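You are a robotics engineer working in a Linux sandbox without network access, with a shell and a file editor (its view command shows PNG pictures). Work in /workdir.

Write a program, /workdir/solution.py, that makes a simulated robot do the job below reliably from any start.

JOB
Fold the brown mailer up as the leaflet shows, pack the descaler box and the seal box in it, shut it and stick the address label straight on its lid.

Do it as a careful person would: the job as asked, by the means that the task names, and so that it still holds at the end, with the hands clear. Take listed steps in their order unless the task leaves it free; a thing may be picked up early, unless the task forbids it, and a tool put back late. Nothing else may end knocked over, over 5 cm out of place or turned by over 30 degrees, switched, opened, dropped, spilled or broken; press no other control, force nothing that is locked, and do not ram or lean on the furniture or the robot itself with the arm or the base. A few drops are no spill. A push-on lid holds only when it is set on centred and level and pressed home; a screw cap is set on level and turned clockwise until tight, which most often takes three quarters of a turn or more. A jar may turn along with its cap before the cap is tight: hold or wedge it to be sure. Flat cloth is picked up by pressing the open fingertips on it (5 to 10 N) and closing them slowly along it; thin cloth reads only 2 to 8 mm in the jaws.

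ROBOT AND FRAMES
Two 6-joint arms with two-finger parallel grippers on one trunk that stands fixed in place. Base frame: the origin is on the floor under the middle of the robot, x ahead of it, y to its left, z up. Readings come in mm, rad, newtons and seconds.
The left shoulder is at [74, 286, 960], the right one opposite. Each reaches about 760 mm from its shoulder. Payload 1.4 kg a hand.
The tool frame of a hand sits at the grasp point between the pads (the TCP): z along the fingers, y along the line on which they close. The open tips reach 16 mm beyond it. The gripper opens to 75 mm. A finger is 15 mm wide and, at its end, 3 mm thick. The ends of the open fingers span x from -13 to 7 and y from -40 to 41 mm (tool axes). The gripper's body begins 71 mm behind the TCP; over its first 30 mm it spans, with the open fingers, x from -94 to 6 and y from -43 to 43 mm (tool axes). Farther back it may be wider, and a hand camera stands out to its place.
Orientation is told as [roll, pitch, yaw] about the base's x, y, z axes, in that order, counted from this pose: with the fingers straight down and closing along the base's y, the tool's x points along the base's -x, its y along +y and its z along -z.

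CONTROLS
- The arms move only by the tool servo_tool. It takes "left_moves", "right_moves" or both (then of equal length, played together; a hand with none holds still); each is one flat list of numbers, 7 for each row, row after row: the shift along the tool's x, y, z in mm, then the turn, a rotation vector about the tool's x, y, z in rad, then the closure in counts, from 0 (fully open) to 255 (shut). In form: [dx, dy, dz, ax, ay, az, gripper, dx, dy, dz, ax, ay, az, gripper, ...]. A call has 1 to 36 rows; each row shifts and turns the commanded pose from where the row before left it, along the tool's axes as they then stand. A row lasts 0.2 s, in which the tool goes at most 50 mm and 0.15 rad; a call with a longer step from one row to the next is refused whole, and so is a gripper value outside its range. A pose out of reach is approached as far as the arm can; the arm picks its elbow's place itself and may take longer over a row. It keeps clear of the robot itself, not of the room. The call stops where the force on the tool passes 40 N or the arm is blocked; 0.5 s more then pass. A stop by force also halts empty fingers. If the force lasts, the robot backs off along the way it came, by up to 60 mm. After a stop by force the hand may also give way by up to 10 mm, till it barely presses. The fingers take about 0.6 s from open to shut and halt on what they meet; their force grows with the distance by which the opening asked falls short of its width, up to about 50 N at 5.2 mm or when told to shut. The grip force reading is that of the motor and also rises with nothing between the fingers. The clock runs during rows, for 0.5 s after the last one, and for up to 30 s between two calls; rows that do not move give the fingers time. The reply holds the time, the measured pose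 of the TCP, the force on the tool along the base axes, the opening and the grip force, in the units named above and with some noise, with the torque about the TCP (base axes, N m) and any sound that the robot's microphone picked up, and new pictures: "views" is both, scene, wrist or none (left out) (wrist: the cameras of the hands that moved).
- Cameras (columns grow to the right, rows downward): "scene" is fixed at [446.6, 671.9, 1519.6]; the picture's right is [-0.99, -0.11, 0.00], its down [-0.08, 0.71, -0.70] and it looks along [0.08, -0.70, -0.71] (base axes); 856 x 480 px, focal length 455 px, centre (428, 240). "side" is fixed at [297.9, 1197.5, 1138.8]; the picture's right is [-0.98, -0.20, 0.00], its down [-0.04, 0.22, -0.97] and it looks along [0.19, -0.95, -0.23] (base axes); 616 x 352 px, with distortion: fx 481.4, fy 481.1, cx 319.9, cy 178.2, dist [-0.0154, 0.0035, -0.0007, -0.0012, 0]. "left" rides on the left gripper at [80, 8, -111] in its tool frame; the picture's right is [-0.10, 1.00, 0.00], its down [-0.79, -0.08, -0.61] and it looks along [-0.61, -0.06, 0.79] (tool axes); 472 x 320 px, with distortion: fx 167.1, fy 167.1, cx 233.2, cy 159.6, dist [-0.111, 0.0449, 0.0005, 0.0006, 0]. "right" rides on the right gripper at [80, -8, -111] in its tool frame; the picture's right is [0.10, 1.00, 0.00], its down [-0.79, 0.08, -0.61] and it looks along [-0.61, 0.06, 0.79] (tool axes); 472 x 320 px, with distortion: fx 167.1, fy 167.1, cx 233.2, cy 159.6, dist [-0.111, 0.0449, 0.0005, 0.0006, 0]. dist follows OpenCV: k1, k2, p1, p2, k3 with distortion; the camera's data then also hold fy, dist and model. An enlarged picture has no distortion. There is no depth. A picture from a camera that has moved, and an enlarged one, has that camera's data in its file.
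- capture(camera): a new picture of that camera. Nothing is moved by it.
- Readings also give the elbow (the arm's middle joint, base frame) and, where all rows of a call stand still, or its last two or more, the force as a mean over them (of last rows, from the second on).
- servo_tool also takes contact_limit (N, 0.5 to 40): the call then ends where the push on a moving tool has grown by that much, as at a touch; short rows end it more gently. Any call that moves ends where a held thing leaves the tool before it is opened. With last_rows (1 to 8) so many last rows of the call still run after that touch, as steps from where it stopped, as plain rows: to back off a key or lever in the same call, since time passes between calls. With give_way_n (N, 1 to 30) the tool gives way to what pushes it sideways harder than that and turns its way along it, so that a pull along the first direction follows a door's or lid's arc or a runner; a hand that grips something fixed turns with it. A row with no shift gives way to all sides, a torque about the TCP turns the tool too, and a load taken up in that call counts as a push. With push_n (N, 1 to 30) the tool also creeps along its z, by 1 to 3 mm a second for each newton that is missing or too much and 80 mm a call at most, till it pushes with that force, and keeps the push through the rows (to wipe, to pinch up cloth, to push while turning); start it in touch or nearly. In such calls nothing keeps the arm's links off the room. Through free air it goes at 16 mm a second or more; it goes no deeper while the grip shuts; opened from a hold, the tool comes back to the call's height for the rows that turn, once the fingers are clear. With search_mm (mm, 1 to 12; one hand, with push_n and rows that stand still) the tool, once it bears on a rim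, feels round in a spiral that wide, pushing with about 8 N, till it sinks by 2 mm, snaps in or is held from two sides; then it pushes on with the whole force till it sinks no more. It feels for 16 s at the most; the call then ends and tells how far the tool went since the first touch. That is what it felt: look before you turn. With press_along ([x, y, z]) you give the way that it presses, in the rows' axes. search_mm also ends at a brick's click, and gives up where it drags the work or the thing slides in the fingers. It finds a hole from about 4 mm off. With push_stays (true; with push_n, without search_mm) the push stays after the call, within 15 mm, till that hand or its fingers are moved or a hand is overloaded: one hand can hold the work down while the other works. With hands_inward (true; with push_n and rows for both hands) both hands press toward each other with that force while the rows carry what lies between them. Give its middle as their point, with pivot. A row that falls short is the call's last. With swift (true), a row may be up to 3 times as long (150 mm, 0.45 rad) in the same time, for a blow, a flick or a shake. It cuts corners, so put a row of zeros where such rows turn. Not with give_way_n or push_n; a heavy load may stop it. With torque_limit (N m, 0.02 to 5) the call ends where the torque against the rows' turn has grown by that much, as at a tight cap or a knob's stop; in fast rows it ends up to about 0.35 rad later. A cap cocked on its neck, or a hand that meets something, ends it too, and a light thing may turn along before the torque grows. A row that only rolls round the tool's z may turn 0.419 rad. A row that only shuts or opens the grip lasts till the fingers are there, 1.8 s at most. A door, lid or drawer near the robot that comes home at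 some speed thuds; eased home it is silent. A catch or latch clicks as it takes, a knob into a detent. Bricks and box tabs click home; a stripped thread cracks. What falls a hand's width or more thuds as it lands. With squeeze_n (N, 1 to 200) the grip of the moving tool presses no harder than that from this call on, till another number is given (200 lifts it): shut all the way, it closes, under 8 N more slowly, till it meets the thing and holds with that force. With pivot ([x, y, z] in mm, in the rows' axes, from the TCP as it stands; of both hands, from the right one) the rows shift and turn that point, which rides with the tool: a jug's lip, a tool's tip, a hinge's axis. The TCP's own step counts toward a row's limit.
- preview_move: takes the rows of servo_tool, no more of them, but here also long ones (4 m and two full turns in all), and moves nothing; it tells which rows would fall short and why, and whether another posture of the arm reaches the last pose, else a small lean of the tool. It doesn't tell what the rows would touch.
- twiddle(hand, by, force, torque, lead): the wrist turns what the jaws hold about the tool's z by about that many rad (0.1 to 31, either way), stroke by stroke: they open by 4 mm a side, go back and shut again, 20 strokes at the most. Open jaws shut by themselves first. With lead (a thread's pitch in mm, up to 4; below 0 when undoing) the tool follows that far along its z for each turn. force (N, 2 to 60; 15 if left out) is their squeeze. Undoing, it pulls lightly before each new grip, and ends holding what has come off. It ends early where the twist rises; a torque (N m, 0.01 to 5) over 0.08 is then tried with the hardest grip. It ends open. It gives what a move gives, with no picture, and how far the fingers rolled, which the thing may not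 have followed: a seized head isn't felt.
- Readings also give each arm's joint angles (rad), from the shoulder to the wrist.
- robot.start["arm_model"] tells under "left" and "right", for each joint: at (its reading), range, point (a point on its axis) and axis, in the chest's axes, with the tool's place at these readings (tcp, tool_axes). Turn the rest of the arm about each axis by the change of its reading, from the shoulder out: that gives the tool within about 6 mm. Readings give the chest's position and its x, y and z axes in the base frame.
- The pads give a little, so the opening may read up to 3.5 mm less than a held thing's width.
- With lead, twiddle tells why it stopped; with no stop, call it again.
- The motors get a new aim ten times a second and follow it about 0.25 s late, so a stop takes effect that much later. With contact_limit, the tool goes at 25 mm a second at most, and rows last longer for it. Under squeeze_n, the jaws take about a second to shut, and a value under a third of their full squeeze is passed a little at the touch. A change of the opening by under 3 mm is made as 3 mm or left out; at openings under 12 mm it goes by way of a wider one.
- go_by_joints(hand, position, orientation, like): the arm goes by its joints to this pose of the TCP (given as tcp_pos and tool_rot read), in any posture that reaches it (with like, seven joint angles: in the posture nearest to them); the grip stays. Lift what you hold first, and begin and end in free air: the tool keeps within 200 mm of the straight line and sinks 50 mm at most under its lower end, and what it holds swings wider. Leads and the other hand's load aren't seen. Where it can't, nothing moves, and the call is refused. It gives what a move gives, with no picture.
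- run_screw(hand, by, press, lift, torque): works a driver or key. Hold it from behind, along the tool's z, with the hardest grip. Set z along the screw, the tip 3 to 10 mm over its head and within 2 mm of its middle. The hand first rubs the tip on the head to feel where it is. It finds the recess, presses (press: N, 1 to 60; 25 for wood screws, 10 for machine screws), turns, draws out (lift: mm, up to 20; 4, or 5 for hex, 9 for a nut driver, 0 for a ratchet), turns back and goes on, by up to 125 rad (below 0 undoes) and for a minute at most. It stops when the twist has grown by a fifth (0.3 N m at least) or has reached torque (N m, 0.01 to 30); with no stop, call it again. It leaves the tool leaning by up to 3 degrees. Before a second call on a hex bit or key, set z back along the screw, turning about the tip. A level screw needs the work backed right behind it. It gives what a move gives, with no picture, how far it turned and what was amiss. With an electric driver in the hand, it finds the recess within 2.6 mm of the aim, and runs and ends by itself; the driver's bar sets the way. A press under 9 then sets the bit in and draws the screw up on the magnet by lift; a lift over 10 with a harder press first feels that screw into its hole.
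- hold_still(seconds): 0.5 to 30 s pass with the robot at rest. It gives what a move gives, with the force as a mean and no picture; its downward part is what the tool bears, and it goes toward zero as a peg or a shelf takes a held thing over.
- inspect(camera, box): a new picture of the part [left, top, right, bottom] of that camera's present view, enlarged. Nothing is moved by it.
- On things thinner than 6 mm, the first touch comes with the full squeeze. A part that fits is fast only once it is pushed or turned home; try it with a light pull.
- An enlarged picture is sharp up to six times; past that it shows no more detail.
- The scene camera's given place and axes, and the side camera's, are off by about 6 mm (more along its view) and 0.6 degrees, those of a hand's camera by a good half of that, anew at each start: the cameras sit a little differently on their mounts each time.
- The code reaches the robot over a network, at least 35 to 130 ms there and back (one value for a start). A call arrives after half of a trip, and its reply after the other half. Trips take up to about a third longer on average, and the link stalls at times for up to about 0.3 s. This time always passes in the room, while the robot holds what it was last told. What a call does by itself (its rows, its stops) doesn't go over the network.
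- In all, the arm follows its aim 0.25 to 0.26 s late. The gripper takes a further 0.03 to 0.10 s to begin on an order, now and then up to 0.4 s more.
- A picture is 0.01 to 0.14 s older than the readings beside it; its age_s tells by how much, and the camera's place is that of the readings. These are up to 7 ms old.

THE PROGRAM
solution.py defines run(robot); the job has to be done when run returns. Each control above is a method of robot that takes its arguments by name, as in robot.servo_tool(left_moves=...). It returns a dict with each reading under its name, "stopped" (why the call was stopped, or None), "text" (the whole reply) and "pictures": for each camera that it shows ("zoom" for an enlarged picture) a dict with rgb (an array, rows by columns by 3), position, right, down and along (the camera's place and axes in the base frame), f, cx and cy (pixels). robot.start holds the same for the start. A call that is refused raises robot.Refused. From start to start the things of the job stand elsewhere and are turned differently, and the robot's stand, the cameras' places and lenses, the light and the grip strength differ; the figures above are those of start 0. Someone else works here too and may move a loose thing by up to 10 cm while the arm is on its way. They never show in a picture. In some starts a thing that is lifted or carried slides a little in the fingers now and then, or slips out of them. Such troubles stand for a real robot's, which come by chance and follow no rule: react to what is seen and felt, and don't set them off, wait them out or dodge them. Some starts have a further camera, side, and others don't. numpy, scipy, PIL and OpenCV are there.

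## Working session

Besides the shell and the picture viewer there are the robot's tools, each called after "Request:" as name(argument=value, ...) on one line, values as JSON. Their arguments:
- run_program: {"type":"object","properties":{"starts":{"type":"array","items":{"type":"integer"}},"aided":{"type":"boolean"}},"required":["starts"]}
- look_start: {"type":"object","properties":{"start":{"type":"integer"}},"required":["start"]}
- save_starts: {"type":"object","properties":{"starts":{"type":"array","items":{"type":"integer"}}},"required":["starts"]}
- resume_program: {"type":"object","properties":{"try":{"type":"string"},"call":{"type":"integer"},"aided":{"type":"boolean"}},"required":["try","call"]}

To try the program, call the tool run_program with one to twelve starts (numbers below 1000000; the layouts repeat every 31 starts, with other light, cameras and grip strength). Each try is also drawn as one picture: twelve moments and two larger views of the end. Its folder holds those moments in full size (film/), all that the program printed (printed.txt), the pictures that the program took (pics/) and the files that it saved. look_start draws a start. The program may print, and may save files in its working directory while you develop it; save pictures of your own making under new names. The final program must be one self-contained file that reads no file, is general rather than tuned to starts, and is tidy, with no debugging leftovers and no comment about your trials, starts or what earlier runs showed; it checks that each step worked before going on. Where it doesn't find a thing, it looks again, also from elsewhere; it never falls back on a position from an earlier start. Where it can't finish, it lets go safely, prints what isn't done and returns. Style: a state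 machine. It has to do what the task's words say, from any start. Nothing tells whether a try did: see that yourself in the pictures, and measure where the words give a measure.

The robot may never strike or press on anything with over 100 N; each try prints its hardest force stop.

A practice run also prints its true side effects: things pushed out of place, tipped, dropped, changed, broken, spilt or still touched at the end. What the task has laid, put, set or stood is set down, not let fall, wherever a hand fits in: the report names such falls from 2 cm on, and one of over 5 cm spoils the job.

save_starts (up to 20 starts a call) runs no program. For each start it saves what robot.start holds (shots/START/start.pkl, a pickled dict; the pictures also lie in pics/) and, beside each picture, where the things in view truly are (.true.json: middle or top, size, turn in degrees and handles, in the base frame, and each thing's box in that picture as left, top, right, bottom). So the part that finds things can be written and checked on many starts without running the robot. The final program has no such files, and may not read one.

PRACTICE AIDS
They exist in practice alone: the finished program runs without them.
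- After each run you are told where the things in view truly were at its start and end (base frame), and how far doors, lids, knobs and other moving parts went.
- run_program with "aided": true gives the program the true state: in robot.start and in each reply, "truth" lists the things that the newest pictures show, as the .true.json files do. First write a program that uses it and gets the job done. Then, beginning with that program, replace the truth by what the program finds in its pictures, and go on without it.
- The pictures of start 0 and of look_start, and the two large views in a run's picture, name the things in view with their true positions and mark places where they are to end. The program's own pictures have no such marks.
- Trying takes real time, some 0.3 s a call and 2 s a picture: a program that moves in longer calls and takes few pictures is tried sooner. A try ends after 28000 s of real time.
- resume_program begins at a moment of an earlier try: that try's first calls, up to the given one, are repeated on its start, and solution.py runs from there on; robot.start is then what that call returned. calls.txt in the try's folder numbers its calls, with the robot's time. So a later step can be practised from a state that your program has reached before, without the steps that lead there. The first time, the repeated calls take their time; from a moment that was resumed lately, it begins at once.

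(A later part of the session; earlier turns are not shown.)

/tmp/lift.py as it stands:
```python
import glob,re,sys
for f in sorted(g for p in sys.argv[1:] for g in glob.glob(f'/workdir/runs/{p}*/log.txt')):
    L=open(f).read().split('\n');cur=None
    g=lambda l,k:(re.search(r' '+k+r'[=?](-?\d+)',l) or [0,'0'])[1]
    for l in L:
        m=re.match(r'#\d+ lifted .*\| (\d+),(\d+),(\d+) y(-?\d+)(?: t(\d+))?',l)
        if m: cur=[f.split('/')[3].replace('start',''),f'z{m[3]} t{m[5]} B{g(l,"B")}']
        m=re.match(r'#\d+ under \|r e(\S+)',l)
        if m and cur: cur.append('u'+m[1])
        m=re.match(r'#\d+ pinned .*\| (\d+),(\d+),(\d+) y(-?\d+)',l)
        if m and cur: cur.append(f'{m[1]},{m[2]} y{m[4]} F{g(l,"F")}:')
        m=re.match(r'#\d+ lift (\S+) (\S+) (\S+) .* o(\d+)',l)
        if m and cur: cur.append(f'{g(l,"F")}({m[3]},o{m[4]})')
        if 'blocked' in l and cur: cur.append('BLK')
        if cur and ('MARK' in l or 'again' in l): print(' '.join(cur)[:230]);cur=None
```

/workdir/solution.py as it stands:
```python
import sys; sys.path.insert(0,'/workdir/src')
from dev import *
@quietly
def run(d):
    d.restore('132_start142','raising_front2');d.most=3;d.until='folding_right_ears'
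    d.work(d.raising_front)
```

Request:
resume_program(try="132_start142", call=227, aided=true)

```text
start 142: the program ran to its end; ended at 562 s after 88 calls; force stops 0; side effects: none; picture: runs/134_start142/film.png
truly, at the start (base frame, mm): brown mailer middle [415.0, 218.0, 741.0], turned -47.0 degrees; descaler box middle [577.0, -299.0, 762.0], turned 67.0 degrees; brown mailer inside top [418.0, 221.0, 743.0], turned -47.0 degrees; seal box middle [499.0, -267.0, 761.0], turned 67.0 degrees; address label middle [408.0, -229.0, 827.0], turned 67.0 degrees; brown mailer front wall middle [348.0, 154.0, 741.0], turned to 0.0 degrees (shut 90.0, open 0.0); brown mailer left front ear middle [264.0, 244.0, 741.0], turned to -0.0 degrees (shut 90.0, open 0.0); label feeder middle [373.0, -214.0, 789.0], turned 67.0 degrees; brown mailer right front ear middle [432.0, 66.0, 741.0], turned to -0.0 degrees (shut 90.0, open 0.0); brown mailer left outer wall middle [326.0, 312.0, 741.0], turned to 0.0 degrees (shut 90.0, open 0.0); service pack board middle [471.0, -255.0, 746.0], turned 67.0 degrees; brown mailer left wall top middle [302.0, 338.0, 741.0], turned to 0.0 degrees (shut 90.0, open 0.0); brown mailer left inner wall middle [278.0, 363.0, 741.0], turned to 0.0 degrees (shut 90.0, open 0.0); brown mailer right outer wall middle [504.0, 123.0, 741.0], turned to 0.0 degrees (shut 90.0, open 0.0); brown mailer right wall top middle [528.0, 98.0, 741.0], turned to 0.0 degrees (shut 90.0, open 0.0); brown mailer back wall middle [483.0, 282.0, 741.0], turned to -0.0 degrees (shut 90.0, open 0.0)
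truly, at the end (base frame, mm): brown mailer middle [401.0, 328.0, 741.0], turned 3.0 degrees; descaler box middle [577.0, -299.0, 762.0], turned 67.0 degrees; brown mailer inside top [400.0, 332.0, 743.0], turned 3.0 degrees; seal box middle [499.0, -267.0, 761.0], turned 67.0 degrees; address label middle [408.0, -229.0, 827.0], turned 67.0 degrees; brown mailer lid middle [397.0, 405.0, 863.0], turned to -7.2 degrees (shut 90.0, open 0.0); brown mailer right lid wing middle [507.0, 411.0, 864.0], turned to -0.1 degrees (shut 90.0, open 0.0); brown mailer back wall middle [397.0, 391.0, 773.0], turned to 85.9 degrees (shut 90.0, open 0.0); brown mailer tuck flap middle [396.0, 423.0, 949.0], turned to -1.3 degrees (shut 90.0, open 0.0); brown mailer front wall middle [404.0, 256.0, 771.0], turned to 71.5 degrees (shut 90.0, open 0.0); brown mailer right back ear middle [512.0, 415.0, 770.0], turned to -41.4 degrees (shut 90.0, open 0.0); brown mailer left lid wing middle [286.0, 400.0, 864.0], turned to 0.0 degrees (shut 90.0, open 0.0); brown mailer right front ear middle [526.0, 262.0, 770.0], turned to -1.2 degrees (shut 90.0, open 0.0); brown mailer right outer wall middle [530.0, 334.0, 742.0], turned to 0.0 degrees (shut 90.0, open 0.0); brown mailer right wall top middle [565.0, 336.0, 742.0], turned to 0.1 degrees (shut 90.0, open 0.0); brown mailer left back ear middle [281.0, 404.0, 770.0], turned to -41.5 degrees (shut 90.0, open 0.0)
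truly, parts that move: brown mailer front wall turns from 90 (shut) to 0 (open) degrees: 0 at the start, 0 to 135.9 on the way, 71.5 at the end; brown mailer left front ear turns from 90 (shut) to 0 (open) degrees: -0 at the start, -2.2 to 1.3 on the way, -1.2 at the end; brown mailer right front ear turns from 90 (shut) to 0 (open) degrees: -0 at the start, -2.2 to 1.6 on the way, -1.2 at the end; brown mailer left outer wall turns from 90 (shut) to 0 (open) degrees: 0 at the start, 0 to 2.2 on the way, -0 at the end; brown mailer left wall top turns from 90 (shut) to 0 (open) degrees: 0 at the start, 0 to 0 on the way, 0 at the end; brown mailer left inner wall turns from 90 (shut) to 0 (open) degrees: 0 at the start, 0 to 0 on the way, -0 at the end; brown mailer right outer wall turns from 90 (shut) to 0 (open) degrees: 0 at the start, 0 to 1.7 on the way, 0 at the end; brown mailer right wall top turns from 90 (shut) to 0 (open) degrees: 0 at the start, 0 to 0.1 on the way, 0.1 at the end
reached
folding_right_ears
```

```bash
cd /workdir && python3 /tmp/lift.py 134; python3 build.py && wc -l solution.py && python3 -m pyflakes solution.py 2>/dev/null | head; grep -n "keep_force\|SEATING\|self.show\|self.mark\|note_trouble" solution.py | head; rm -rf old/src_135; cp -r src old/src_135; cp solution.py old/solution_135.py
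```

```text
134_142 z774 t10 B82 u8,-6,1 405,317 y4 F10: 13(4.6,o35) 18(5.0,o37) 23(5.0,o34) BLK 25(5.4,o40) 37(5.0,o28) 46(4.8,o34) 53(4.9,o36) BLK BLK 34(5.3,o3) 46(4.6,o25) 55(4.5,o33) 58(4.9,o30) 64(5.1,o28) 67(5.4,o27) 72(5.7,o26) 80(5.8
2697 lines
2696 solution.py
```

Request:
run_program(starts=[147,148,149,150,151,152,153,155,156,157,158,159], aided=false)

```text
start 147: the program ran to its end; ended at 1490 s after 920 calls; force stops 0; side effects: none; picture: runs/135_start147/film.png
truly, at the start (base frame, mm): brown mailer middle [410.0, 26.0, 741.0], turned -87.0 degrees; descaler box middle [571.0, -425.0, 762.0], turned -18.0 degrees; brown mailer inside top [414.0, 26.0, 743.0], turned -87.0 degrees; seal box middle [597.0, -344.0, 761.0], turned -18.0 degrees; address label middle [628.0, -251.0, 827.0], turned -18.0 degrees; brown mailer front wall middle [317.0, 21.0, 741.0], turned to 0.0 degrees (shut 90.0, open 0.0); brown mailer left front ear middle [312.0, 144.0, 741.0], turned to -0.0 degrees (shut 90.0, open 0.0); brown mailer right front ear middle [325.0, -101.0, 741.0], turned to -0.0 degrees (shut 90.0, open 0.0); brown mailer left outer wall middle [403.0, 156.0, 741.0], turned to 0.0 degrees (shut 90.0, open 0.0); brown mailer right outer wall middle [417.0, -104.0, 741.0], turned to 0.0 degrees (shut 90.0, open 0.0); brown mailer right inner wall middle [420.0, -173.0, 741.0], turned to 0.0 degrees (shut 90.0, open 0.0); brown mailer left wall top middle [402.0, 191.0, 741.0], turned to 0.0 degrees (shut 90.0, open 0.0); brown mailer right wall top middle [419.0, -138.0, 741.0], turned to 0.0 degrees (shut 90.0, open 0.0); brown mailer back wall middle [503.0, 31.0, 741.0], turned to -0.0 degrees (shut 90.0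, open 0.0); brown mailer left inner wall middle [400.0, 225.0, 741.0], turned to 0.0 degrees (shut 90.0, open 0.0); brown mailer left back ear middle [495.0, 153.0, 741.0], turned to 0.0 degrees (shut 90.0, open 0.0)
truly, at the end (base frame, mm): brown mailer middle [359.0, 200.0, 741.0], turned -84.0 degrees; descaler box middle [365.0, 232.0, 753.0], turned 8.0 degrees; brown mailer inside top [363.0, 200.0, 743.0], turned -84.0 degrees; seal box middle [377.0, 170.0, 752.0], turned 7.0 degrees; address label middle [359.0, 186.0, 804.0], turned 98.0 degrees; brown mailer left wall top middle [348.0, 294.0, 805.0], turned to 82.3 degrees (shut 90.0, open 0.0); brown mailer left front ear middle [314.0, 291.0, 772.0], turned to 89.5 degrees (shut 90.0, open 0.0); brown mailer left outer wall middle [348.0, 298.0, 773.0], turned to 89.6 degrees (shut 90.0, open 0.0); brown mailer left inner wall middle [349.0, 291.0, 774.0], turned to 97.0 degrees (shut 90.0, open 0.0); brown mailer left lid wing middle [350.0, 286.0, 779.0], turned to 90.0 degrees (shut 90.0, open 0.0); brown mailer left back ear middle [382.0, 298.0, 771.0], turned to 89.6 degrees (shut 90.0, open 0.0)
truly, parts that move: brown mailer front wall turns from 90 (shut) to 0 (open) degrees: 0 at the start, 0 to 136.2 on the way, 89.4 at the end; brown mailer left front ear turns from 90 (shut) to 0 (open) degrees: -0 at the start, -2.9 to 150.5 on the way, 89.5 at the end; brown mailer right front ear turns from 90 (shut) to 0 (open) degrees: -0 at the start, -2.9 to 150.2 on the way, 89.6 at the end; brown mailer left outer wall turns from 90 (shut) to 0 (open) degrees: 0 at the start, 0 to 90.4 on the way, 89.6 at the end; brown mailer right outer wall turns from 90 (shut) to 0 (open) degrees: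 0 at the start, 0 to 90.4 on the way, 89.7 at the end; brown mailer right inner wall turns from 90 (shut) to 0 (open) degrees: 0 at the start, -0.1 to 113 on the way, 101.3 at the end; brown mailer left wall top turns from 90 (shut) to 0 (open) degrees: 0 at the start, 0 to 99.4 on the way, 82.3 at the end; brown mailer right wall top turns from 90 (shut) to 0 (open) degrees: 0 at the start, 0 to 80.5 on the way, 77.9 at the end

start 148: the program ran to its end; ended at 1503 s after 885 calls; force stops 0; side effects: none; picture: runs/135_start148/film.png
truly, at the start (base frame, mm): brown mailer middle [321.0, 112.0, 741.0], turned -62.0 degrees; descaler box middle [506.0, -272.0, 762.0], turned 80.0 degrees; brown mailer inside top [324.0, 114.0, 743.0], turned -62.0 degrees; seal box middle [423.0, -257.0, 761.0], turned 80.0 degrees; address label middle [326.0, -239.0, 827.0], turned 80.0 degrees; label feeder middle [289.0, -232.0, 789.0], turned 80.0 degrees; brown mailer front wall middle [239.0, 68.0, 741.0], turned to 0.0 degrees (shut 90.0, open 0.0); service pack board middle [393.0, -251.0, 746.0], turned 80.0 degrees; brown mailer right front ear middle [297.0, -39.0, 741.0], turned to -0.0 degrees (shut 90.0, open 0.0); brown mailer right outer wall middle [382.0, -3.0, 741.0], turned to 0.0 degrees (shut 90.0, open 0.0); brown mailer right wall top middle [398.0, -34.0, 741.0], turned to 0.0 degrees (shut 90.0, open 0.0); brown mailer left front ear middle [183.0, 177.0, 741.0], turned to -0.0 degrees (shut 90.0, open 0.0); brown mailer back wall middle [403.0, 156.0, 741.0], turned to -0.0 degrees (shut 90.0, open 0.0); brown mailer right inner wall middle [414.0, -64.0, 741.0], turned to 0.0 degrees (shut 90.0, open 0.0); brown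 mailer left outer wall middle [260.0, 227.0, 741.0], turned to 0.0 degrees (shut 90.0, open 0.0); brown mailer right back ear middle [459.0, 47.0, 741.0], turned to 0.0 degrees (shut 90.0, open 0.0)
truly, at the end (base frame, mm): brown mailer middle [372.0, 192.0, 741.0], turned -86.0 degrees; descaler box middle [380.0, 222.0, 753.0], turned 5.0 degrees; brown mailer inside top [376.0, 192.0, 743.0], turned -86.0 degrees; seal box middle [394.0, 161.0, 752.0], turned 4.0 degrees; address label middle [368.0, 181.0, 804.0], turned 95.0 degrees; brown mailer left wall top middle [365.0, 287.0, 805.0], turned to 81.6 degrees (shut 90.0, open 0.0); brown mailer left front ear middle [331.0, 284.0, 772.0], turned to 89.5 degrees (shut 90.0, open 0.0); brown mailer left outer wall middle [365.0, 290.0, 773.0], turned to 89.6 degrees (shut 90.0, open 0.0); brown mailer left lid wing middle [366.0, 279.0, 779.0], turned to 89.9 degrees (shut 90.0, open 0.0); brown mailer left inner wall middle [366.0, 283.0, 774.0], turned to 97.7 degrees (shut 90.0, open 0.0); brown mailer left back ear middle [399.0, 289.0, 771.0], turned to 89.6 degrees (shut 90.0, open 0.0); brown mailer lid middle [373.0, 192.0, 802.0], turned to 91.2 degrees (shut 90.0, open 0.0); brown mailer front wall middle [311.0, 187.0, 773.0], turned to 89.3 degrees (shut 90.0, open 0.0); brown mailer tuck flap middle [314.0, 187.0, 772.0], turned to 88.4 degrees (shut 90.0, open 0.0); brown mailer back wall middle [433.0, 196.0, 773.0], turned to 91.0 degrees (shut 90.0, open 0.0)
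truly, parts that move: brown mailer front wall turns from 90 (shut) to 0 (open) degrees: 0 at the start, 0 to 136.9 on the way, 89.3 at the end; brown mailer right front ear turns from 90 (shut) to 0 (open) degrees: -0 at the start, -4 to 152.7 on the way, 89.5 at the end; brown mailer right outer wall turns from 90 (shut) to 0 (open) degrees: 0 at the start, 0 to 90.4 on the way, 89.6 at the end; brown mailer right wall top turns from 90 (shut) to 0 (open) degrees: 0 at the start, 0 to 99.1 on the way, 83.7 at the end; brown mailer left front ear turns from 90 (shut) to 0 (open) degrees: -0 at the start, -4 to 146.2 on the way, 89.5 at the end; brown mailer back wall turns from 90 (shut) to 0 (open) degrees: -0 at the start, -0 to 162.6 on the way, 91 at the end; brown mailer right inner wall turns from 90 (shut) to 0 (open) degrees: 0 at the start, -2.6 to 112 on the way, 95.6 at the end; brown mailer left outer wall turns from 90 (shut) to 0 (open) degrees: 0 at the start, -1.9 to 90.4 on the way, 89.6 at the end

start 149: the program ran to its end; ended at 1468 s after 886 calls; force stops 1, the hardest at 40 N; side effects: none; picture: runs/135_start149/film.png
truly, at the start (base frame, mm): brown mailer middle [429.0, 240.0, 741.0], turned -69.0 degrees; descaler box middle [540.0, -185.0, 762.0], turned 80.0 degrees; brown mailer inside top [433.0, 242.0, 743.0], turned -69.0 degrees; seal box middle [457.0, -169.0, 761.0], turned 80.0 degrees; address label middle [360.0, -152.0, 827.0], turned 80.0 degrees; brown mailer front wall middle [342.0, 207.0, 741.0], turned to 0.0 degrees (shut 90.0, open 0.0); brown mailer right front ear middle [388.0, 93.0, 741.0], turned to -0.0 degrees (shut 90.0, open 0.0); brown mailer left front ear middle [299.0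, 321.0, 741.0], turned to -0.0 degrees (shut 90.0, open 0.0); brown mailer right outer wall middle [476.0, 119.0, 741.0], turned to 0.0 degrees (shut 90.0, open 0.0); brown mailer right wall top middle [489.0, 87.0, 741.0], turned to 0.0 degrees (shut 90.0, open 0.0); brown mailer left outer wall middle [382.0, 362.0, 741.0], turned to 0.0 degrees (shut 90.0, open 0.0); brown mailer back wall middle [516.0, 274.0, 741.0], turned to -0.0 degrees (shut 90.0, open 0.0); brown mailer right inner wall middle [501.0, 55.0, 741.0], turned to 0.0 degrees (shut 90.0, open 0.0); brown mailer left wall top middle [369.0, 394.0, 741.0], turned to 0.0 degrees (shut 90.0, open 0.0); brown mailer right back ear middle [559.0, 159.0, 741.0], turned to 0.0 degrees (shut 90.0, open 0.0); brown mailer left back ear middle [470.0, 388.0, 741.0], turned to 0.0 degrees (shut 90.0, open 0.0)
truly, at the end (base frame, mm): brown mailer middle [369.0, 191.0, 741.0], turned -86.0 degrees; descaler box middle [376.0, 221.0, 753.0], turned 5.0 degrees; brown mailer inside top [373.0, 191.0, 743.0], turned -86.0 degrees; seal box middle [391.0, 161.0, 752.0], turned 4.0 degrees; address label middle [370.0, 178.0, 804.0], turned 95.0 degrees; label feeder middle [323.0, -145.0, 789.0], turned 80.0 degrees
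truly, parts that move: brown mailer front wall turns from 90 (shut) to 0 (open) degrees: 0 at the start, 0 to 136.4 on the way, 89.3 at the end; brown mailer right front ear turns from 90 (shut) to 0 (open) degrees: -0 at the start, -3.2 to 153.3 on the way, 89.5 at the end; brown mailer left front ear turns from 90 (shut) to 0 (open) degrees: -0 at the start, -3.2 to 146 on the way, 89.5 at the end; brown mailer right outer wall turns from 90 (shut) to 0 (open) degrees: 0 at the start, 0 to 90.4 on the way, 89.6 at the end; brown mailer right wall top turns from 90 (shut) to 0 (open) degrees: 0 at the start, 0 to 99.3 on the way, 85.4 at the end; brown mailer left outer wall turns from 90 (shut) to 0 (open) degrees: 0 at the start, 0 to 90.4 on the way, 89.6 at the end; brown mailer back wall turns from 90 (shut) to 0 (open) degrees: -0 at the start, -0 to 162.9 on the way, 91.1 at the end; brown mailer right inner wall turns from 90 (shut) to 0 (open) degrees: 0 at the start, 0 to 111.2 on the way, 93.9 at the end

start 150: the program ran to its end; ended at 1534 s after 916 calls; force stops 0; side effects: none; picture: runs/135_start150/film.png
truly, at the start (base frame, mm): brown mailer middle [347.0, 263.0, 741.0], turned -36.0 degrees; descaler box middle [313.0, -269.0, 762.0], turned -20.0 degrees; brown mailer inside top [349.0, 266.0, 743.0], turned -36.0 degrees; seal box middle [342.0, -189.0, 761.0], turned -20.0 degrees; address label middle [375.0, -97.0, 827.0], turned -20.0 degrees; label feeder middle [388.0, -61.0, 789.0], turned -20.0 degrees; brown mailer front wall middle [291.0, 188.0, 741.0], turned to 0.0 degrees (shut 90.0, open 0.0); service pack board middle [352.0, -161.0, 746.0], turned -20.0 degrees; brown mailer right front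 ear middle [390.0, 116.0, 741.0], turned to -0.0 degrees (shut 90.0, open 0.0); brown mailer left front ear middle [194.0, 262.0, 741.0], turned to -0.0 degrees (shut 90.0, open 0.0); brown mailer right outer wall middle [451.0, 186.0, 741.0], turned to 0.0 degrees (shut 90.0, open 0.0); brown mailer right wall top middle [479.0, 165.0, 741.0], turned to 0.0 degrees (shut 90.0, open 0.0); brown mailer left outer wall middle [242.0, 340.0, 741.0], turned to 0.0 degrees (shut 90.0, open 0.0); brown mailer right inner wall middle [507.0, 145.0, 741.0], turned to 0.0 degrees (shut 90.0, open 0.0); brown mailer back wall middle [402.0, 338.0, 741.0], turned to -0.0 degrees (shut 90.0, open 0.0); brown mailer left wall top middle [214.0, 361.0, 741.0], turned to 0.0 degrees (shut 90.0, open 0.0)
truly, at the end (base frame, mm): brown mailer middle [375.0, 194.0, 741.0], turned -87.0 degrees; descaler box middle [384.0, 226.0, 753.0], turned 4.0 degrees; brown mailer inside top [379.0, 195.0, 743.0], turned -87.0 degrees; seal box middle [397.0, 163.0, 752.0], turned 3.0 degrees; address label middle [370.0, 188.0, 804.0], turned 94.0 degrees; service pack board middle [352.0, -161.0, 746.0], turned -20.0 degrees
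truly, parts that move: brown mailer front wall turns from 90 (shut) to 0 (open) degrees: 0 at the start, 0 to 136.2 on the way, 89.3 at the end; brown mailer right front ear turns from 90 (shut) to 0 (open) degrees: -0 at the start, -2.9 to 153.4 on the way, 89.5 at the end; brown mailer left front ear turns from 90 (shut) to 0 (open) degrees: -0 at the start, -2.9 to 151.6 on the way, 89.5 at the end; brown mailer right outer wall turns from 90 (shut) to 0 (open) degrees: 0 at the start, 0 to 90.4 on the way, 89.6 at the end; brown mailer right wall top turns from 90 (shut) to 0 (open) degrees: 0 at the start, 0 to 99.3 on the way, 83.5 at the end; brown mailer left outer wall turns from 90 (shut) to 0 (open) degrees: 0 at the start, 0 to 90.4 on the way, 89.6 at the end; brown mailer right inner wall turns from 90 (shut) to 0 (open) degrees: 0 at the start, 0 to 110.1 on the way, 95.8 at the end; brown mailer back wall turns from 90 (shut) to 0 (open) degrees: -0 at the start, -0 to 162.7 on the way, 91.1 at the end

start 151: the program ran to its end; ended at 1697 s after 956 calls; force stops 0; side effects: none; picture: runs/135_start151/film.png
truly, at the start (base frame, mm): brown mailer middle [300.0, 240.0, 741.0], turned -92.0 degrees; descaler box middle [236.0, -182.0, 762.0], turned -74.0 degrees; brown mailer inside top [304.0, 240.0, 743.0], turned -92.0 degrees; seal box middle [318.0, -158.0, 761.0], turned -74.0 degrees; address label middle [412.0, -131.0, 827.0], turned -74.0 degrees; brown mailer back wall middle [393.0, 237.0, 741.0], turned to -0.0 degrees (shut 90.0, open 0.0); brown mailer right outer wall middle [296.0, 110.0, 741.0], turned to 0.0 degrees (shut 90.0, open 0.0); brown mailer right back ear middle [388.0, 114.0, 741.0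], turned to 0.0 degrees (shut 90.0, open 0.0); brown mailer front wall middle [207.0, 243.0, 741.0], turned to 0.0 degrees (shut 90.0, open 0.0); brown mailer right inner wall middle [294.0, 41.0, 741.0], turned to 0.0 degrees (shut 90.0, open 0.0); service pack board middle [347.0, -150.0, 746.0], turned -74.0 degrees; brown mailer left outer wall middle [304.0, 370.0, 741.0], turned to 0.0 degrees (shut 90.0, open 0.0); brown mailer left back ear middle [396.0, 359.0, 741.0], turned to 0.0 degrees (shut 90.0, open 0.0); brown mailer lid middle [484.0, 234.0, 741.0], turned to -0.0 degrees (shut 90.0, open 0.0); brown mailer right wall top middle [295.0, 75.0, 741.0], turned to 0.0 degrees (shut 90.0, open 0.0); label feeder middle [449.0, -121.0, 789.0], turned -74.0 degrees
truly, at the end (base frame, mm): brown mailer middle [388.0, 198.0, 741.0], turned -85.0 degrees; descaler box middle [395.0, 233.0, 753.0], turned -174.0 degrees; brown mailer inside top [392.0, 198.0, 743.0], turned -85.0 degrees; seal box middle [409.0, 169.0, 752.0], turned -174.0 degrees; address label middle [396.0, 188.0, 804.0], turned -85.0 degrees; brown mailer left front ear middle [344.0, 289.0, 772.0], turned to 89.5 degrees (shut 90.0, open 0.0); service pack board middle [347.0, -150.0, 746.0], turned -74.0 degrees; brown mailer left wall top middle [379.0, 292.0, 805.0], turned to 80.6 degrees (shut 90.0, open 0.0)
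truly, parts that move: brown mailer back wall turns from 90 (shut) to 0 (open) degrees: -0 at the start, -0 to 161.7 on the way, 91.2 at the end; brown mailer right outer wall turns from 90 (shut) to 0 (open) degrees: 0 at the start, 0 to 90.4 on the way, 89.6 at the end; brown mailer right back ear turns from 90 (shut) to 0 (open) degrees: 0 at the start, -73.1 to 149.6 on the way, 89.6 at the end; brown mailer front wall turns from 90 (shut) to 0 (open) degrees: 0 at the start, 0 to 137.1 on the way, 89.2 at the end; brown mailer right inner wall turns from 90 (shut) to 0 (open) degrees: 0 at the start, -2.5 to 109.9 on the way, 90.8 at the end; brown mailer left outer wall turns from 90 (shut) to 0 (open) degrees: 0 at the start, 0 to 90.4 on the way, 89.6 at the end; brown mailer left back ear turns from 90 (shut) to 0 (open) degrees: 0 at the start, -73.1 to 154.6 on the way, 89.6 at the end; brown mailer lid turns from 90 (shut) to 0 (open) degrees: -0 at the start, -41 to 91.1 on the way, 91 at the end

start 152: the program ran to its end; ended at 1955 s after 1134 calls; force stops 0; side effects: none; picture: runs/135_start152/film.png
truly, at the start (base frame, mm): brown mailer middle [446.0, 269.0, 741.0], turned -50.0 degrees; descaler box middle [588.0, -54.0, 762.0], turned 171.0 degrees; brown mailer inside top [449.0, 271.0, 743.0], turned -50.0 degrees; seal box middle [575.0, -138.0, 761.0], turned 171.0 degrees; address label middle [559.0, -235.0, 827.0], turned 171.0 degrees; brown mailer front wall middle [374.0, 209.0, 741.0], turned to 0.0 degrees (shut 90.0, open 0.0); brown mailer left front ear middle [297.0, 304.0, 741.0], turned to -0.0 degrees (shut 90.0, open 0.0); brown mailer left outer wall middle [362.0, 369.0, 741.0], turned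 to 0.0 degrees (shut 90.0, open 0.0); brown mailer left wall top middle [340.0, 395.0, 741.0], turned to 0.0 degrees (shut 90.0, open 0.0); brown mailer right front ear middle [453.0, 116.0, 741.0], turned to -0.0 degrees (shut 90.0, open 0.0); brown mailer left inner wall middle [318.0, 422.0, 741.0], turned to 0.0 degrees (shut 90.0, open 0.0); brown mailer right outer wall middle [529.0, 169.0, 741.0], turned to 0.0 degrees (shut 90.0, open 0.0); brown mailer back wall middle [517.0, 328.0, 741.0], turned to -0.0 degrees (shut 90.0, open 0.0); brown mailer left back ear middle [438.0, 422.0, 741.0], turned to 0.0 degrees (shut 90.0, open 0.0); brown mailer right wall top middle [551.0, 142.0, 741.0], turned to 0.0 degrees (shut 90.0, open 0.0); brown mailer right back ear middle [594.0, 233.0, 741.0], turned to 0.0 degrees (shut 90.0, open 0.0)
truly, at the end (base frame, mm): brown mailer middle [354.0, 198.0, 741.0], turned -86.0 degrees; descaler box middle [362.0, 232.0, 753.0], turned -174.0 degrees; brown mailer inside top [358.0, 198.0, 743.0], turned -86.0 degrees; seal box middle [376.0, 167.0, 752.0], turned -176.0 degrees; address label middle [634.0, -50.0, 752.0], turned -32.0 degrees; brown mailer left wall top middle [347.0, 293.0, 805.0], turned to 85.2 degrees (shut 90.0, open 0.0); brown mailer left front ear middle [313.0, 290.0, 772.0], turned to 89.5 degrees (shut 90.0, open 0.0); brown mailer left outer wall middle [347.0, 296.0, 773.0], turned to 89.6 degrees (shut 90.0, open 0.0); brown mailer left inner wall middle [348.0, 289.0, 774.0], turned to 94.1 degrees (shut 90.0, open 0.0); brown mailer left lid wing middle [348.0, 284.0, 779.0], turned to 90.4 degrees (shut 90.0, open 0.0); brown mailer left back ear middle [381.0, 295.0, 771.0],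 turned to 89.6 degrees (shut 90.0, open 0.0); label feeder middle [556.0, -272.0, 789.0], turned 169.0 degrees
truly, parts that move: brown mailer front wall turns from 90 (shut) to 0 (open) degrees: 0 at the start, 0 to 137.3 on the way, 89.2 at the end; brown mailer left front ear turns from 90 (shut) to 0 (open) degrees: -0 at the start, -4.4 to 150 on the way, 89.5 at the end; brown mailer left outer wall turns from 90 (shut) to 0 (open) degrees: 0 at the start, 0 to 90.4 on the way, 89.6 at the end; brown mailer left wall top turns from 90 (shut) to 0 (open) degrees: 0 at the start, 0 to 99.1 on the way, 85.2 at the end; brown mailer right front ear turns from 90 (shut) to 0 (open) degrees: -0 at the start, -4.4 to 154.3 on the way, 89.6 at the end; brown mailer left inner wall turns from 90 (shut) to 0 (open) degrees: 0 at the start, 0 to 107.5 on the way, 94.1 at the end; brown mailer right outer wall turns from 90 (shut) to 0 (open) degrees: 0 at the start, 0 to 90.4 on the way, 89.7 at the end; brown mailer back wall turns from 90 (shut) to 0 (open) degrees: -0 at the start, -0 to 163.2 on the way, 91.2 at the end
Trouble in peeling label: the address label was not found
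Trouble in peeling label: the address label was not found
Trouble in peeling label: the address label was not found
Trouble in peeling label: the address label was not found
Trouble in peeling label: the address label was not found
Trouble in peeling label: the address label was not found
Not done: peeling label, and the steps after it

start 153: the program ran to its end; ended at 1454 s after 871 calls; force stops 0; side effects: none; picture: runs/135_start153/film.png
truly, at the start (base frame, mm): brown mailer middle [316.0, 225.0, 741.0], turned -98.0 degrees; descaler box middle [587.0, -184.0, 762.0], turned 76.0 degrees; brown mailer inside top [320.0, 225.0, 743.0], turned -98.0 degrees; seal box middle [504.0, -162.0, 761.0], turned 76.0 degrees; address label middle [409.0, -138.0, 827.0], turned 76.0 degrees; brown mailer back wall middle [408.0, 212.0, 741.0], turned to -0.0 degrees (shut 90.0, open 0.0); brown mailer front wall middle [224.0, 239.0, 741.0], turned to 0.0 degrees (shut 90.0, open 0.0); brown mailer right outer wall middle [297.0, 97.0, 741.0], turned to 0.0 degrees (shut 90.0, open 0.0); brown mailer right back ear middle [389.0, 91.0, 741.0], turned to 0.0 degrees (shut 90.0, open 0.0); brown mailer left outer wall middle [335.0, 354.0, 741.0], turned to 0.0 degrees (shut 90.0, open 0.0); brown mailer left back ear middle [425.0, 333.0, 741.0], turned to 0.0 degrees (shut 90.0, open 0.0); brown mailer right wall top middle [292.0, 62.0, 741.0], turned to 0.0 degrees (shut 90.0, open 0.0); brown mailer right front ear middle [208.0, 118.0, 741.0], turned to -0.0 degrees (shut 90.0, open 0.0); brown mailer lid middle [499.0, 198.0, 741.0], turned to 0.0 degrees (shut 90.0, open 0.0); brown mailer left front ear middle [243.0, 360.0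, 741.0], turned to -0.0 degrees (shut 90.0, open 0.0); brown mailer left wall top middle [340.0, 389.0, 741.0], turned to 0.0 degrees (shut 90.0, open 0.0)
truly, at the end (base frame, mm): brown mailer middle [371.0, 200.0, 741.0], turned -86.0 degrees; descaler box middle [379.0, 229.0, 753.0], turned 5.0 degrees; brown mailer inside top [375.0, 200.0, 743.0], turned -86.0 degrees; seal box middle [394.0, 168.0, 752.0], turned 4.0 degrees; address label middle [372.0, 187.0, 804.0], turned 94.0 degrees; brown mailer left wall top middle [364.0, 295.0, 805.0], turned to 82.2 degrees (shut 90.0, open 0.0); brown mailer left front ear middle [330.0, 292.0, 772.0], turned to 89.5 degrees (shut 90.0, open 0.0); brown mailer left outer wall middle [364.0, 298.0, 773.0], turned to 89.6 degrees (shut 90.0, open 0.0); brown mailer left lid wing middle [365.0, 286.0, 779.0], turned to 90.9 degrees (shut 90.0, open 0.0); brown mailer left inner wall middle [364.0, 291.0, 774.0], turned to 97.1 degrees (shut 90.0, open 0.0); brown mailer left back ear middle [397.0, 297.0, 771.0], turned to 89.6 degrees (shut 90.0, open 0.0); brown mailer lid middle [371.0, 200.0, 802.0], turned to 91.1 degrees (shut 90.0, open 0.0); brown mailer front wall middle [309.0, 195.0, 773.0], turned to 89.2 degrees (shut 90.0, open 0.0); brown mailer tuck flap middle [312.0, 195.0, 772.0], turned to 88.5 degrees (shut 90.0, open 0.0); brown mailer back wall middle [432.0, 204.0, 773.0], turned to 91.1 degrees (shut 90.0, open 0.0); brown mailer right wall top middle [378.0, 105.0, 805.0], turned to 85.2 degrees (shut 90.0, open 0.0)
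truly, parts that move: brown mailer back wall turns from 90 (shut) to 0 (open) degrees: -0 at the start, -0 to 162.6 on the way, 91.1 at the end; brown mailer front wall turns from 90 (shut) to 0 (open) degrees: 0 at the start, 0 to 137.5 on the way, 89.2 at the end; brown mailer right outer wall turns from 90 (shut) to 0 (open) degrees: 0 at the start, 0 to 90.4 on the way, 89.6 at the end; brown mailer right back ear turns from 90 (shut) to 0 (open) degrees: 0 at the start, -77.7 to 151.9 on the way, 89.6 at the end; brown mailer left outer wall turns from 90 (shut) to 0 (open) degrees: 0 at the start, -2.5 to 90.4 on the way, 89.6 at the end; brown mailer left back ear turns from 90 (shut) to 0 (open) degrees: 0 at the start, -77.7 to 155.2 on the way, 89.6 at the end; brown mailer right wall top turns from 90 (shut) to 0 (open) degrees: 0 at the start, 0 to 99.4 on the way, 85.2 at the end; brown mailer right front ear turns from 90 (shut) to 0 (open) degrees: -0 at the start, -5 to 151.2 on the way, 89.5 at the end

start 155: the program ran to its end; ended at 1524 s after 943 calls; force stops 0; side effects: none; picture: runs/135_start155/film.png
truly, at the start (base frame, mm): brown mailer middle [424.0, 114.0, 741.0], turned -85.0 degrees; descaler box middle [561.0, -416.0, 762.0], turned -18.0 degrees; brown mailer inside top [428.0, 115.0, 743.0], turned -85.0 degrees; seal box middle [586.0, -335.0, 761.0], turned -18.0 degrees; address label middle [616.0, -241.0, 827.0], turned -18.0 degrees; brown mailer front wall middle [332.0, 106.0, 741.0], turned to 0.0 degrees (shut 90.0, open 0.0); brown mailer right front ear middle [345.0, -16.0, 741.0], turned to -0.0 degrees (shut 90.0, open 0.0); brown mailer right outer wall middle [437.0, -15.0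, 741.0], turned to 0.0 degrees (shut 90.0, open 0.0); brown mailer left front ear middle [321.0, 228.0, 741.0], turned to -0.0 degrees (shut 90.0, open 0.0); brown mailer right wall top middle [440.0, -50.0, 741.0], turned to 0.0 degrees (shut 90.0, open 0.0); brown mailer right inner wall middle [443.0, -84.0, 741.0], turned to 0.0 degrees (shut 90.0, open 0.0); brown mailer left outer wall middle [412.0, 244.0, 741.0], turned to 0.0 degrees (shut 90.0, open 0.0); brown mailer back wall middle [517.0, 123.0, 741.0], turned to -0.0 degrees (shut 90.0, open 0.0); brown mailer right back ear middle [527.0, 1.0, 741.0], turned to 0.0 degrees (shut 90.0, open 0.0); brown mailer left wall top middle [408.0, 279.0, 741.0], turned to 0.0 degrees (shut 90.0, open 0.0); brown mailer left inner wall middle [405.0, 313.0, 741.0], turned to 0.0 degrees (shut 90.0, open 0.0)
truly, at the end (base frame, mm): brown mailer middle [329.0, 199.0, 741.0], turned -83.0 degrees; descaler box middle [338.0, 233.0, 753.0], turned 8.0 degrees; brown mailer inside top [333.0, 200.0, 743.0], turned -83.0 degrees; seal box middle [354.0, 166.0, 752.0], turned 6.0 degrees; address label middle [321.0, 188.0, 804.0], turned 96.0 degrees; brown mailer left wall top middle [317.0, 294.0, 805.0], turned to 81.5 degrees (shut 90.0, open 0.0); brown mailer left front ear middle [283.0, 289.0, 772.0], turned to 89.5 degrees (shut 90.0, open 0.0); brown mailer left outer wall middle [317.0, 297.0, 773.0], turned to 89.6 degrees (shut 90.0, open 0.0); brown mailer left inner wall middle [318.0, 290.0, 774.0], turned to 97.7 degrees (shut 90.0, open 0.0); brown mailer left lid wing middle [319.0, 284.0, 779.0], turned to 92.6 degrees (shut 90.0, open 0.0); brown mailer left back ear middle [351.0, 298.0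, 771.0], turned to 89.6 degrees (shut 90.0, open 0.0); brown mailer lid middle [330.0, 199.0, 802.0], turned to 91.3 degrees (shut 90.0, open 0.0); brown mailer front wall middle [268.0, 191.0, 773.0], turned to 89.4 degrees (shut 90.0, open 0.0); brown mailer tuck flap middle [271.0, 192.0, 772.0], turned to 88.3 degrees (shut 90.0, open 0.0)
truly, parts that move: brown mailer front wall turns from 90 (shut) to 0 (open) degrees: 0 at the start, 0 to 135.8 on the way, 89.4 at the end; brown mailer right front ear turns from 90 (shut) to 0 (open) degrees: -0 at the start, -2.1 to 153.6 on the way, 89.6 at the end; brown mailer right outer wall turns from 90 (shut) to 0 (open) degrees: 0 at the start, 0 to 90.4 on the way, 89.7 at the end; brown mailer left front ear turns from 90 (shut) to 0 (open) degrees: -0 at the start, -2.1 to 148.2 on the way, 89.5 at the end; brown mailer right wall top turns from 90 (shut) to 0 (open) degrees: 0 at the start, 0 to 81.6 on the way, 78.8 at the end; brown mailer right inner wall turns from 90 (shut) to 0 (open) degrees: 0 at the start, 0 to 111.7 on the way, 100.4 at the end; brown mailer left outer wall turns from 90 (shut) to 0 (open) degrees: 0 at the start, -2.3 to 90.4 on the way, 89.6 at the end; brown mailer back wall turns from 90 (shut) to 0 (open) degrees: -0 at the start, -0 to 162.9 on the way, 90.9 at the end
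Trouble in shutting: a move was cut short: row 1 (row 1: the arm would meet the robot's body; short by 8.0 mm and 0.0 rad)

start 156: the program ran to its end; ended at 1463 s after 884 calls; force stops 0; side effects: none; picture: runs/135_start156/film.png
truly, at the start (base frame, mm): brown mailer middle [410.0, 231.0, 741.0], turned -63.0 degrees; descaler box middle [424.0, -114.0, 762.0], turned -139.0 degrees; brown mailer inside top [414.0, 232.0, 743.0], turned -63.0 degrees; seal box middle [480.0, -178.0, 761.0], turned -139.0 degrees; address label middle [543.0, -253.0, 827.0], turned -139.0 degrees; brown mailer front wall middle [327.0, 189.0, 741.0], turned to 0.0 degrees (shut 90.0, open 0.0); brown mailer right front ear middle [383.0, 80.0, 741.0], turned to -0.0 degrees (shut 90.0, open 0.0); service pack board middle [499.0, -201.0, 746.0], turned -139.0 degrees; brown mailer left front ear middle [273.0, 299.0, 741.0], turned to -0.0 degrees (shut 90.0, open 0.0); brown mailer right inner wall middle [499.0, 53.0, 741.0], turned to 0.0 degrees (shut 90.0, open 0.0); brown mailer right outer wall middle [468.0, 114.0, 741.0], turned to 0.0 degrees (shut 90.0, open 0.0); brown mailer right wall top middle [484.0, 83.0, 741.0], turned to 0.0 degrees (shut 90.0, open 0.0); brown mailer left outer wall middle [352.0, 347.0, 741.0], turned to 0.0 degrees (shut 90.0, open 0.0); brown mailer left wall top middle [336.0, 378.0, 741.0], turned to 0.0 degrees (shut 90.0, open 0.0); label feeder middle [568.0, -282.0, 789.0], turned -139.0 degrees; brown mailer back wall middle [493.0, 272.0, 741.0], turned to -0.0 degrees (shut 90.0, open 0.0)
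truly, at the end (base frame, mm): brown mailer middle [368.0, 194.0, 741.0], turned -87.0 degrees; descaler box middle [378.0, 227.0, 753.0], turned -176.0 degrees; brown mailer inside top [372.0, 194.0, 743.0], turned -87.0 degrees; seal box middle [390.0, 165.0, 752.0], turned -178.0 degrees; address label middle [373.0, 182.0, 804.0], turned -88.0 degrees; brown mailer left wall top middle [364.0, 289.0, 805.0], turned to 81.1 degrees (shut 90.0, open 0.0); brown mailer left front ear middle [329.0, 287.0, 772.0], turned to 89.5 degrees (shut 90.0, open 0.0); brown mailer left outer wall middle [364.0, 292.0, 773.0], turned to 89.6 degrees (shut 90.0, open 0.0); brown mailer left inner wall middle [364.0, 285.0, 775.0], turned to 98.2 degrees (shut 90.0, open 0.0); brown mailer left lid wing middle [365.0, 280.0, 779.0], turned to 92.6 degrees (shut 90.0, open 0.0); brown mailer left back ear middle [397.0, 291.0, 771.0], turned to 89.6 degrees (shut 90.0, open 0.0); brown mailer front wall middle [307.0, 191.0, 773.0], turned to 89.2 degrees (shut 90.0, open 0.0); brown mailer tuck flap middle [310.0, 191.0, 772.0], turned to 88.6 degrees (shut 90.0, open 0.0); brown mailer lid middle [369.0, 194.0, 802.0], turned to 91.0 degrees (shut 90.0, open 0.0); label feeder middle [568.0, -282.0, 789.0], turned -139.0 degrees
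truly, parts that move: brown mailer front wall turns from 90 (shut) to 0 (open) degrees: 0 at the start, 0 to 137.3 on the way, 89.2 at the end; brown mailer right front ear turns from 90 (shut) to 0 (open) degrees: -0 at the start, -4.6 to 157.3 on the way, 89.6 at the end; brown mailer left front ear turns from 90 (shut) to 0 (open) degrees: -0 at the start, -4.6 to 147.5 on the way, 89.5 at the end; brown mailer right inner wall turns from 90 (shut) to 0 (open) degrees: 0 at the start, 0 to 111.2 on the way, 99.5 at the end; brown mailer right outer wall turns from 90 (shut) to 0 (open) degrees: 0 at the start, 0 to 90.4 on the way, 89.7 at the end; brown mailer right wall top turns from 90 (shut) to 0 (open) degrees: 0 at the start, 0 to 82.1 on the way, 79.7 at the end; brown mailer left outer wall turns from 90 (shut) to 0 (open) degrees: 0 at the start, 0 to 90.4 on the way, 89.6 at the end; brown mailer left wall top turns from 90 (shut) to 0 (open) degrees: 0 at the start, -0.1 to 99.3 on the way, 81.1 at the end

start 157: the program ran to its end; ended at 1392 s after 847 calls; force stops 0; side effects: none; picture: runs/135_start157/film.png
truly, at the start (base frame, mm): brown mailer middle [388.0, 266.0, 741.0], turned -88.0 degrees; descaler box middle [382.0, -234.0, 762.0], turned -39.0 degrees; brown mailer inside top [392.0, 267.0, 743.0], turned -88.0 degrees; seal box middle [436.0, -169.0, 761.0], turned -39.0 degrees; address label middle [498.0, -93.0, 827.0], turned -39.0 degrees; brown mailer front wall middle [295.0, 263.0, 741.0], turned to 0.0 degrees (shut 90.0, open 0.0); brown mailer right front ear middle [301.0, 140.0, 741.0], turned to -0.0 degrees (shut 90.0, open 0.0); brown mailer right outer wall middle [393.0, 136.0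, 741.0], turned to 0.0 degrees (shut 90.0, open 0.0); brown mailer right wall top middle [394.0, 102.0, 741.0], turned to 0.0 degrees (shut 90.0, open 0.0); brown mailer back wall middle [481.0, 270.0, 741.0], turned to -0.0 degrees (shut 90.0, open 0.0); brown mailer left front ear middle [291.0, 385.0, 741.0], turned to -0.0 degrees (shut 90.0, open 0.0); brown mailer right inner wall middle [396.0, 67.0, 741.0], turned to 0.0 degrees (shut 90.0, open 0.0); brown mailer right back ear middle [484.0, 148.0, 741.0], turned to 0.0 degrees (shut 90.0, open 0.0); brown mailer left outer wall middle [383.0, 396.0, 741.0], turned to 0.0 degrees (shut 90.0, open 0.0); brown mailer left wall top middle [381.0, 431.0, 741.0], turned to 0.0 degrees (shut 90.0, open 0.0); brown mailer left back ear middle [474.0, 392.0, 741.0], turned to 0.0 degrees (shut 90.0, open 0.0)
truly, at the end (base frame, mm): brown mailer middle [370.0, 190.0, 741.0], turned -85.0 degrees; descaler box middle [379.0, 221.0, 753.0], turned 6.0 degrees; brown mailer inside top [374.0, 190.0, 743.0], turned -85.0 degrees; seal box middle [394.0, 160.0, 752.0], turned 5.0 degrees; address label middle [379.0, 179.0, 804.0], turned -86.0 degrees
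truly, parts that move: brown mailer front wall turns from 90 (shut) to 0 (open) degrees: 0 at the start, 0 to 137 on the way, 89.3 at the end; brown mailer right front ear turns from 90 (shut) to 0 (open) degrees: -0 at the start, -4.3 to 150 on the way, 89.5 at the end; brown mailer right outer wall turns from 90 (shut) to 0 (open) degrees: 0 at the start, 0 to 90.4 on the way, 89.6 at the end; brown mailer right wall top turns from 90 (shut) to 0 (open) degrees: 0 at the start, 0 to 81.9 on the way, 79.9 at the end; brown mailer back wall turns from 90 (shut) to 0 (open) degrees: -0 at the start, -0 to 163.1 on the way, 91.1 at the end; brown mailer left front ear turns from 90 (shut) to 0 (open) degrees: -0 at the start, -4.3 to 149.3 on the way, 89.5 at the end; brown mailer right inner wall turns from 90 (shut) to 0 (open) degrees: 0 at the start, -3.1 to 110.3 on the way, 99.4 at the end; brown mailer right back ear turns from 90 (shut) to 0 (open) degrees: 0 at the start, -78.8 to 148.3 on the way, 89.6 at the end

start 158: the program ran to its end; ended at 1715 s after 951 calls; force stops 0; side effects: none; picture: runs/135_start158/film.png
truly, at the start (base frame, mm): brown mailer middle [358.0, 215.0, 741.0], turned -51.0 degrees; descaler box middle [651.0, -135.0, 762.0], turned 106.0 degrees; brown mailer inside top [362.0, 217.0, 743.0], turned -51.0 degrees; seal box middle [570.0, -158.0, 761.0], turned 106.0 degrees; address label middle [476.0, -186.0, 827.0], turned 106.0 degrees; brown mailer back wall middle [431.0, 273.0, 741.0], turned to -0.0 degrees (shut 90.0, open 0.0); brown mailer front wall middle [286.0, 157.0, 741.0], turned to 0.0 degrees (shut 90.0, open 0.0); brown mailer left outer wall middle [277.0, 316.0, 741.0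], turned to 0.0 degrees (shut 90.0, open 0.0); brown mailer right outer wall middle [440.0, 114.0, 741.0], turned to 0.0 degrees (shut 90.0, open 0.0); brown mailer left back ear middle [353.0, 368.0, 741.0], turned to 0.0 degrees (shut 90.0, open 0.0); brown mailer right back ear middle [507.0, 177.0, 741.0], turned to 0.0 degrees (shut 90.0, open 0.0); brown mailer left front ear middle [210.0, 252.0, 741.0], turned to -0.0 degrees (shut 90.0, open 0.0); brown mailer left wall top middle [255.0, 343.0, 741.0], turned to 0.0 degrees (shut 90.0, open 0.0); brown mailer right front ear middle [364.0, 62.0, 741.0], turned to -0.0 degrees (shut 90.0, open 0.0); brown mailer right wall top middle [462.0, 87.0, 741.0], turned to 0.0 degrees (shut 90.0, open 0.0); brown mailer lid middle [502.0, 331.0, 741.0], turned to 0.0 degrees (shut 90.0, open 0.0)
truly, at the end (base frame, mm): brown mailer middle [379.0, 198.0, 741.0], turned -87.0 degrees; descaler box middle [390.0, 229.0, 753.0], turned -176.0 degrees; brown mailer inside top [383.0, 198.0, 743.0], turned -87.0 degrees; seal box middle [393.0, 162.0, 752.0], turned -177.0 degrees; address label middle [377.0, 188.0, 804.0], turned 94.0 degrees; label feeder middle [439.0, -196.0, 789.0], turned 106.0 degrees; brown mailer left front ear middle [340.0, 291.0, 772.0], turned to 89.5 degrees (shut 90.0, open 0.0); brown mailer left wall top middle [374.0, 293.0, 805.0], turned to 81.5 degrees (shut 90.0, open 0.0)
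truly, parts that move: brown mailer back wall turns from 90 (shut) to 0 (open) degrees: -0 at the start, -0 to 162.6 on the way, 91.1 at the end; brown mailer front wall turns from 90 (shut) to 0 (open) degrees: 0 at the start, 0 to 135.8 on the way, 89.3 at the end; brown mailer left outer wall turns from 90 (shut) to 0 (open) degrees: 0 at the start, 0 to 90.4 on the way, 89.6 at the end; brown mailer right outer wall turns from 90 (shut) to 0 (open) degrees: 0 at the start, 0 to 90.4 on the way, 89.6 at the end; brown mailer left back ear turns from 90 (shut) to 0 (open) degrees: 0 at the start, -77.7 to 155.3 on the way, 89.6 at the end; brown mailer right back ear turns from 90 (shut) to 0 (open) degrees: 0 at the start, -77.7 to 147.9 on the way, 89.6 at the end; brown mailer left front ear turns from 90 (shut) to 0 (open) degrees: -0 at the start, -2.2 to 150.2 on the way, 89.5 at the end; brown mailer left wall top turns from 90 (shut) to 0 (open) degrees: 0 at the start, 0 to 99.2 on the way, 81.5 at the end

start 159: the program ran to its end; ended at 1456 s after 911 calls; force stops 0; side effects: none; picture: runs/135_start159/film.png
truly, at the start (base frame, mm): brown mailer middle [437.0, 276.0, 741.0], turned -93.0 degrees; descaler box middle [379.0, -166.0, 762.0], turned -84.0 degrees; brown mailer inside top [441.0, 276.0, 743.0], turned -93.0 degrees; seal box middle [463.0, -158.0, 761.0], turned -84.0 degrees; address label middle [561.0, -149.0, 827.0], turned -84.0 degrees; brown mailer right front ear middle [339.0, 158.0, 741.0], turned to -0.0 degrees (shut 90.0, open 0.0); brown mailer right outer wall middle [430.0, 146.0, 741.0], turned to 0.0 degrees (shut 90.0, open 0.0); brown mailer right wall top middle [428.0, 111.0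, 741.0], turned to 0.0 degrees (shut 90.0, open 0.0); brown mailer right inner wall middle [427.0, 77.0, 741.0], turned to 0.0 degrees (shut 90.0, open 0.0); brown mailer front wall middle [344.0, 281.0, 741.0], turned to 0.0 degrees (shut 90.0, open 0.0); brown mailer right back ear middle [522.0, 149.0, 741.0], turned to 0.0 degrees (shut 90.0, open 0.0); brown mailer back wall middle [530.0, 271.0, 741.0], turned to -0.0 degrees (shut 90.0, open 0.0); brown mailer left front ear middle [351.0, 403.0, 741.0], turned to -0.0 degrees (shut 90.0, open 0.0); brown mailer left outer wall middle [443.0, 406.0, 741.0], turned to 0.0 degrees (shut 90.0, open 0.0); brown mailer right lid wing middle [616.0, 156.0, 741.0], turned to 0.0 degrees (shut 90.0, open 0.0); service pack board middle [493.0, -155.0, 746.0], turned -84.0 degrees
truly, at the end (base frame, mm): brown mailer middle [358.0, 190.0, 741.0], turned -87.0 degrees; descaler box middle [366.0, 225.0, 753.0], turned -174.0 degrees; brown mailer inside top [362.0, 190.0, 743.0], turned -87.0 degrees; seal box middle [380.0, 158.0, 752.0], turned -177.0 degrees; address label middle [360.0, 178.0, 804.0], turned -87.0 degrees; brown mailer left wall top middle [353.0, 285.0, 805.0], turned to 84.0 degrees (shut 90.0, open 0.0); brown mailer left front ear middle [319.0, 283.0, 772.0], turned to 89.5 degrees (shut 90.0, open 0.0); brown mailer left outer wall middle [353.0, 288.0, 773.0], turned to 89.6 degrees (shut 90.0, open 0.0); brown mailer left inner wall middle [353.0, 281.0, 774.0], turned to 95.3 degrees (shut 90.0, open 0.0); brown mailer left lid wing middle [354.0, 277.0, 779.0], turned to 90.1 degrees (shut 90.0, open 0.0); brown mailer left back ear middle [386.0, 287.0, 771.0], turned to 89.6 degrees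 (shut 90.0, open 0.0)
truly, parts that move: brown mailer right front ear turns from 90 (shut) to 0 (open) degrees: -0 at the start, -2.1 to 147.2 on the way, 89.6 at the end; brown mailer right outer wall turns from 90 (shut) to 0 (open) degrees: 0 at the start, 0 to 90.4 on the way, 89.7 at the end; brown mailer right wall top turns from 90 (shut) to 0 (open) degrees: 0 at the start, 0 to 80.4 on the way, 77.4 at the end; brown mailer right inner wall turns from 90 (shut) to 0 (open) degrees: 0 at the start, -2.7 to 111.4 on the way, 101.8 at the end; brown mailer front wall turns from 90 (shut) to 0 (open) degrees: 0 at the start, 0 to 135.7 on the way, 89.3 at the end; brown mailer right back ear turns from 90 (shut) to 0 (open) degrees: 0 at the start, -78.8 to 146 on the way, 89.6 at the end; brown mailer back wall turns from 90 (shut) to 0 (open) degrees: -0 at the start, -0 to 163 on the way, 91.1 at the end; brown mailer left front ear turns from 90 (shut) to 0 (open) degrees: -0 at the start, -2.1 to 149.5 on the way, 89.5 at the end
```

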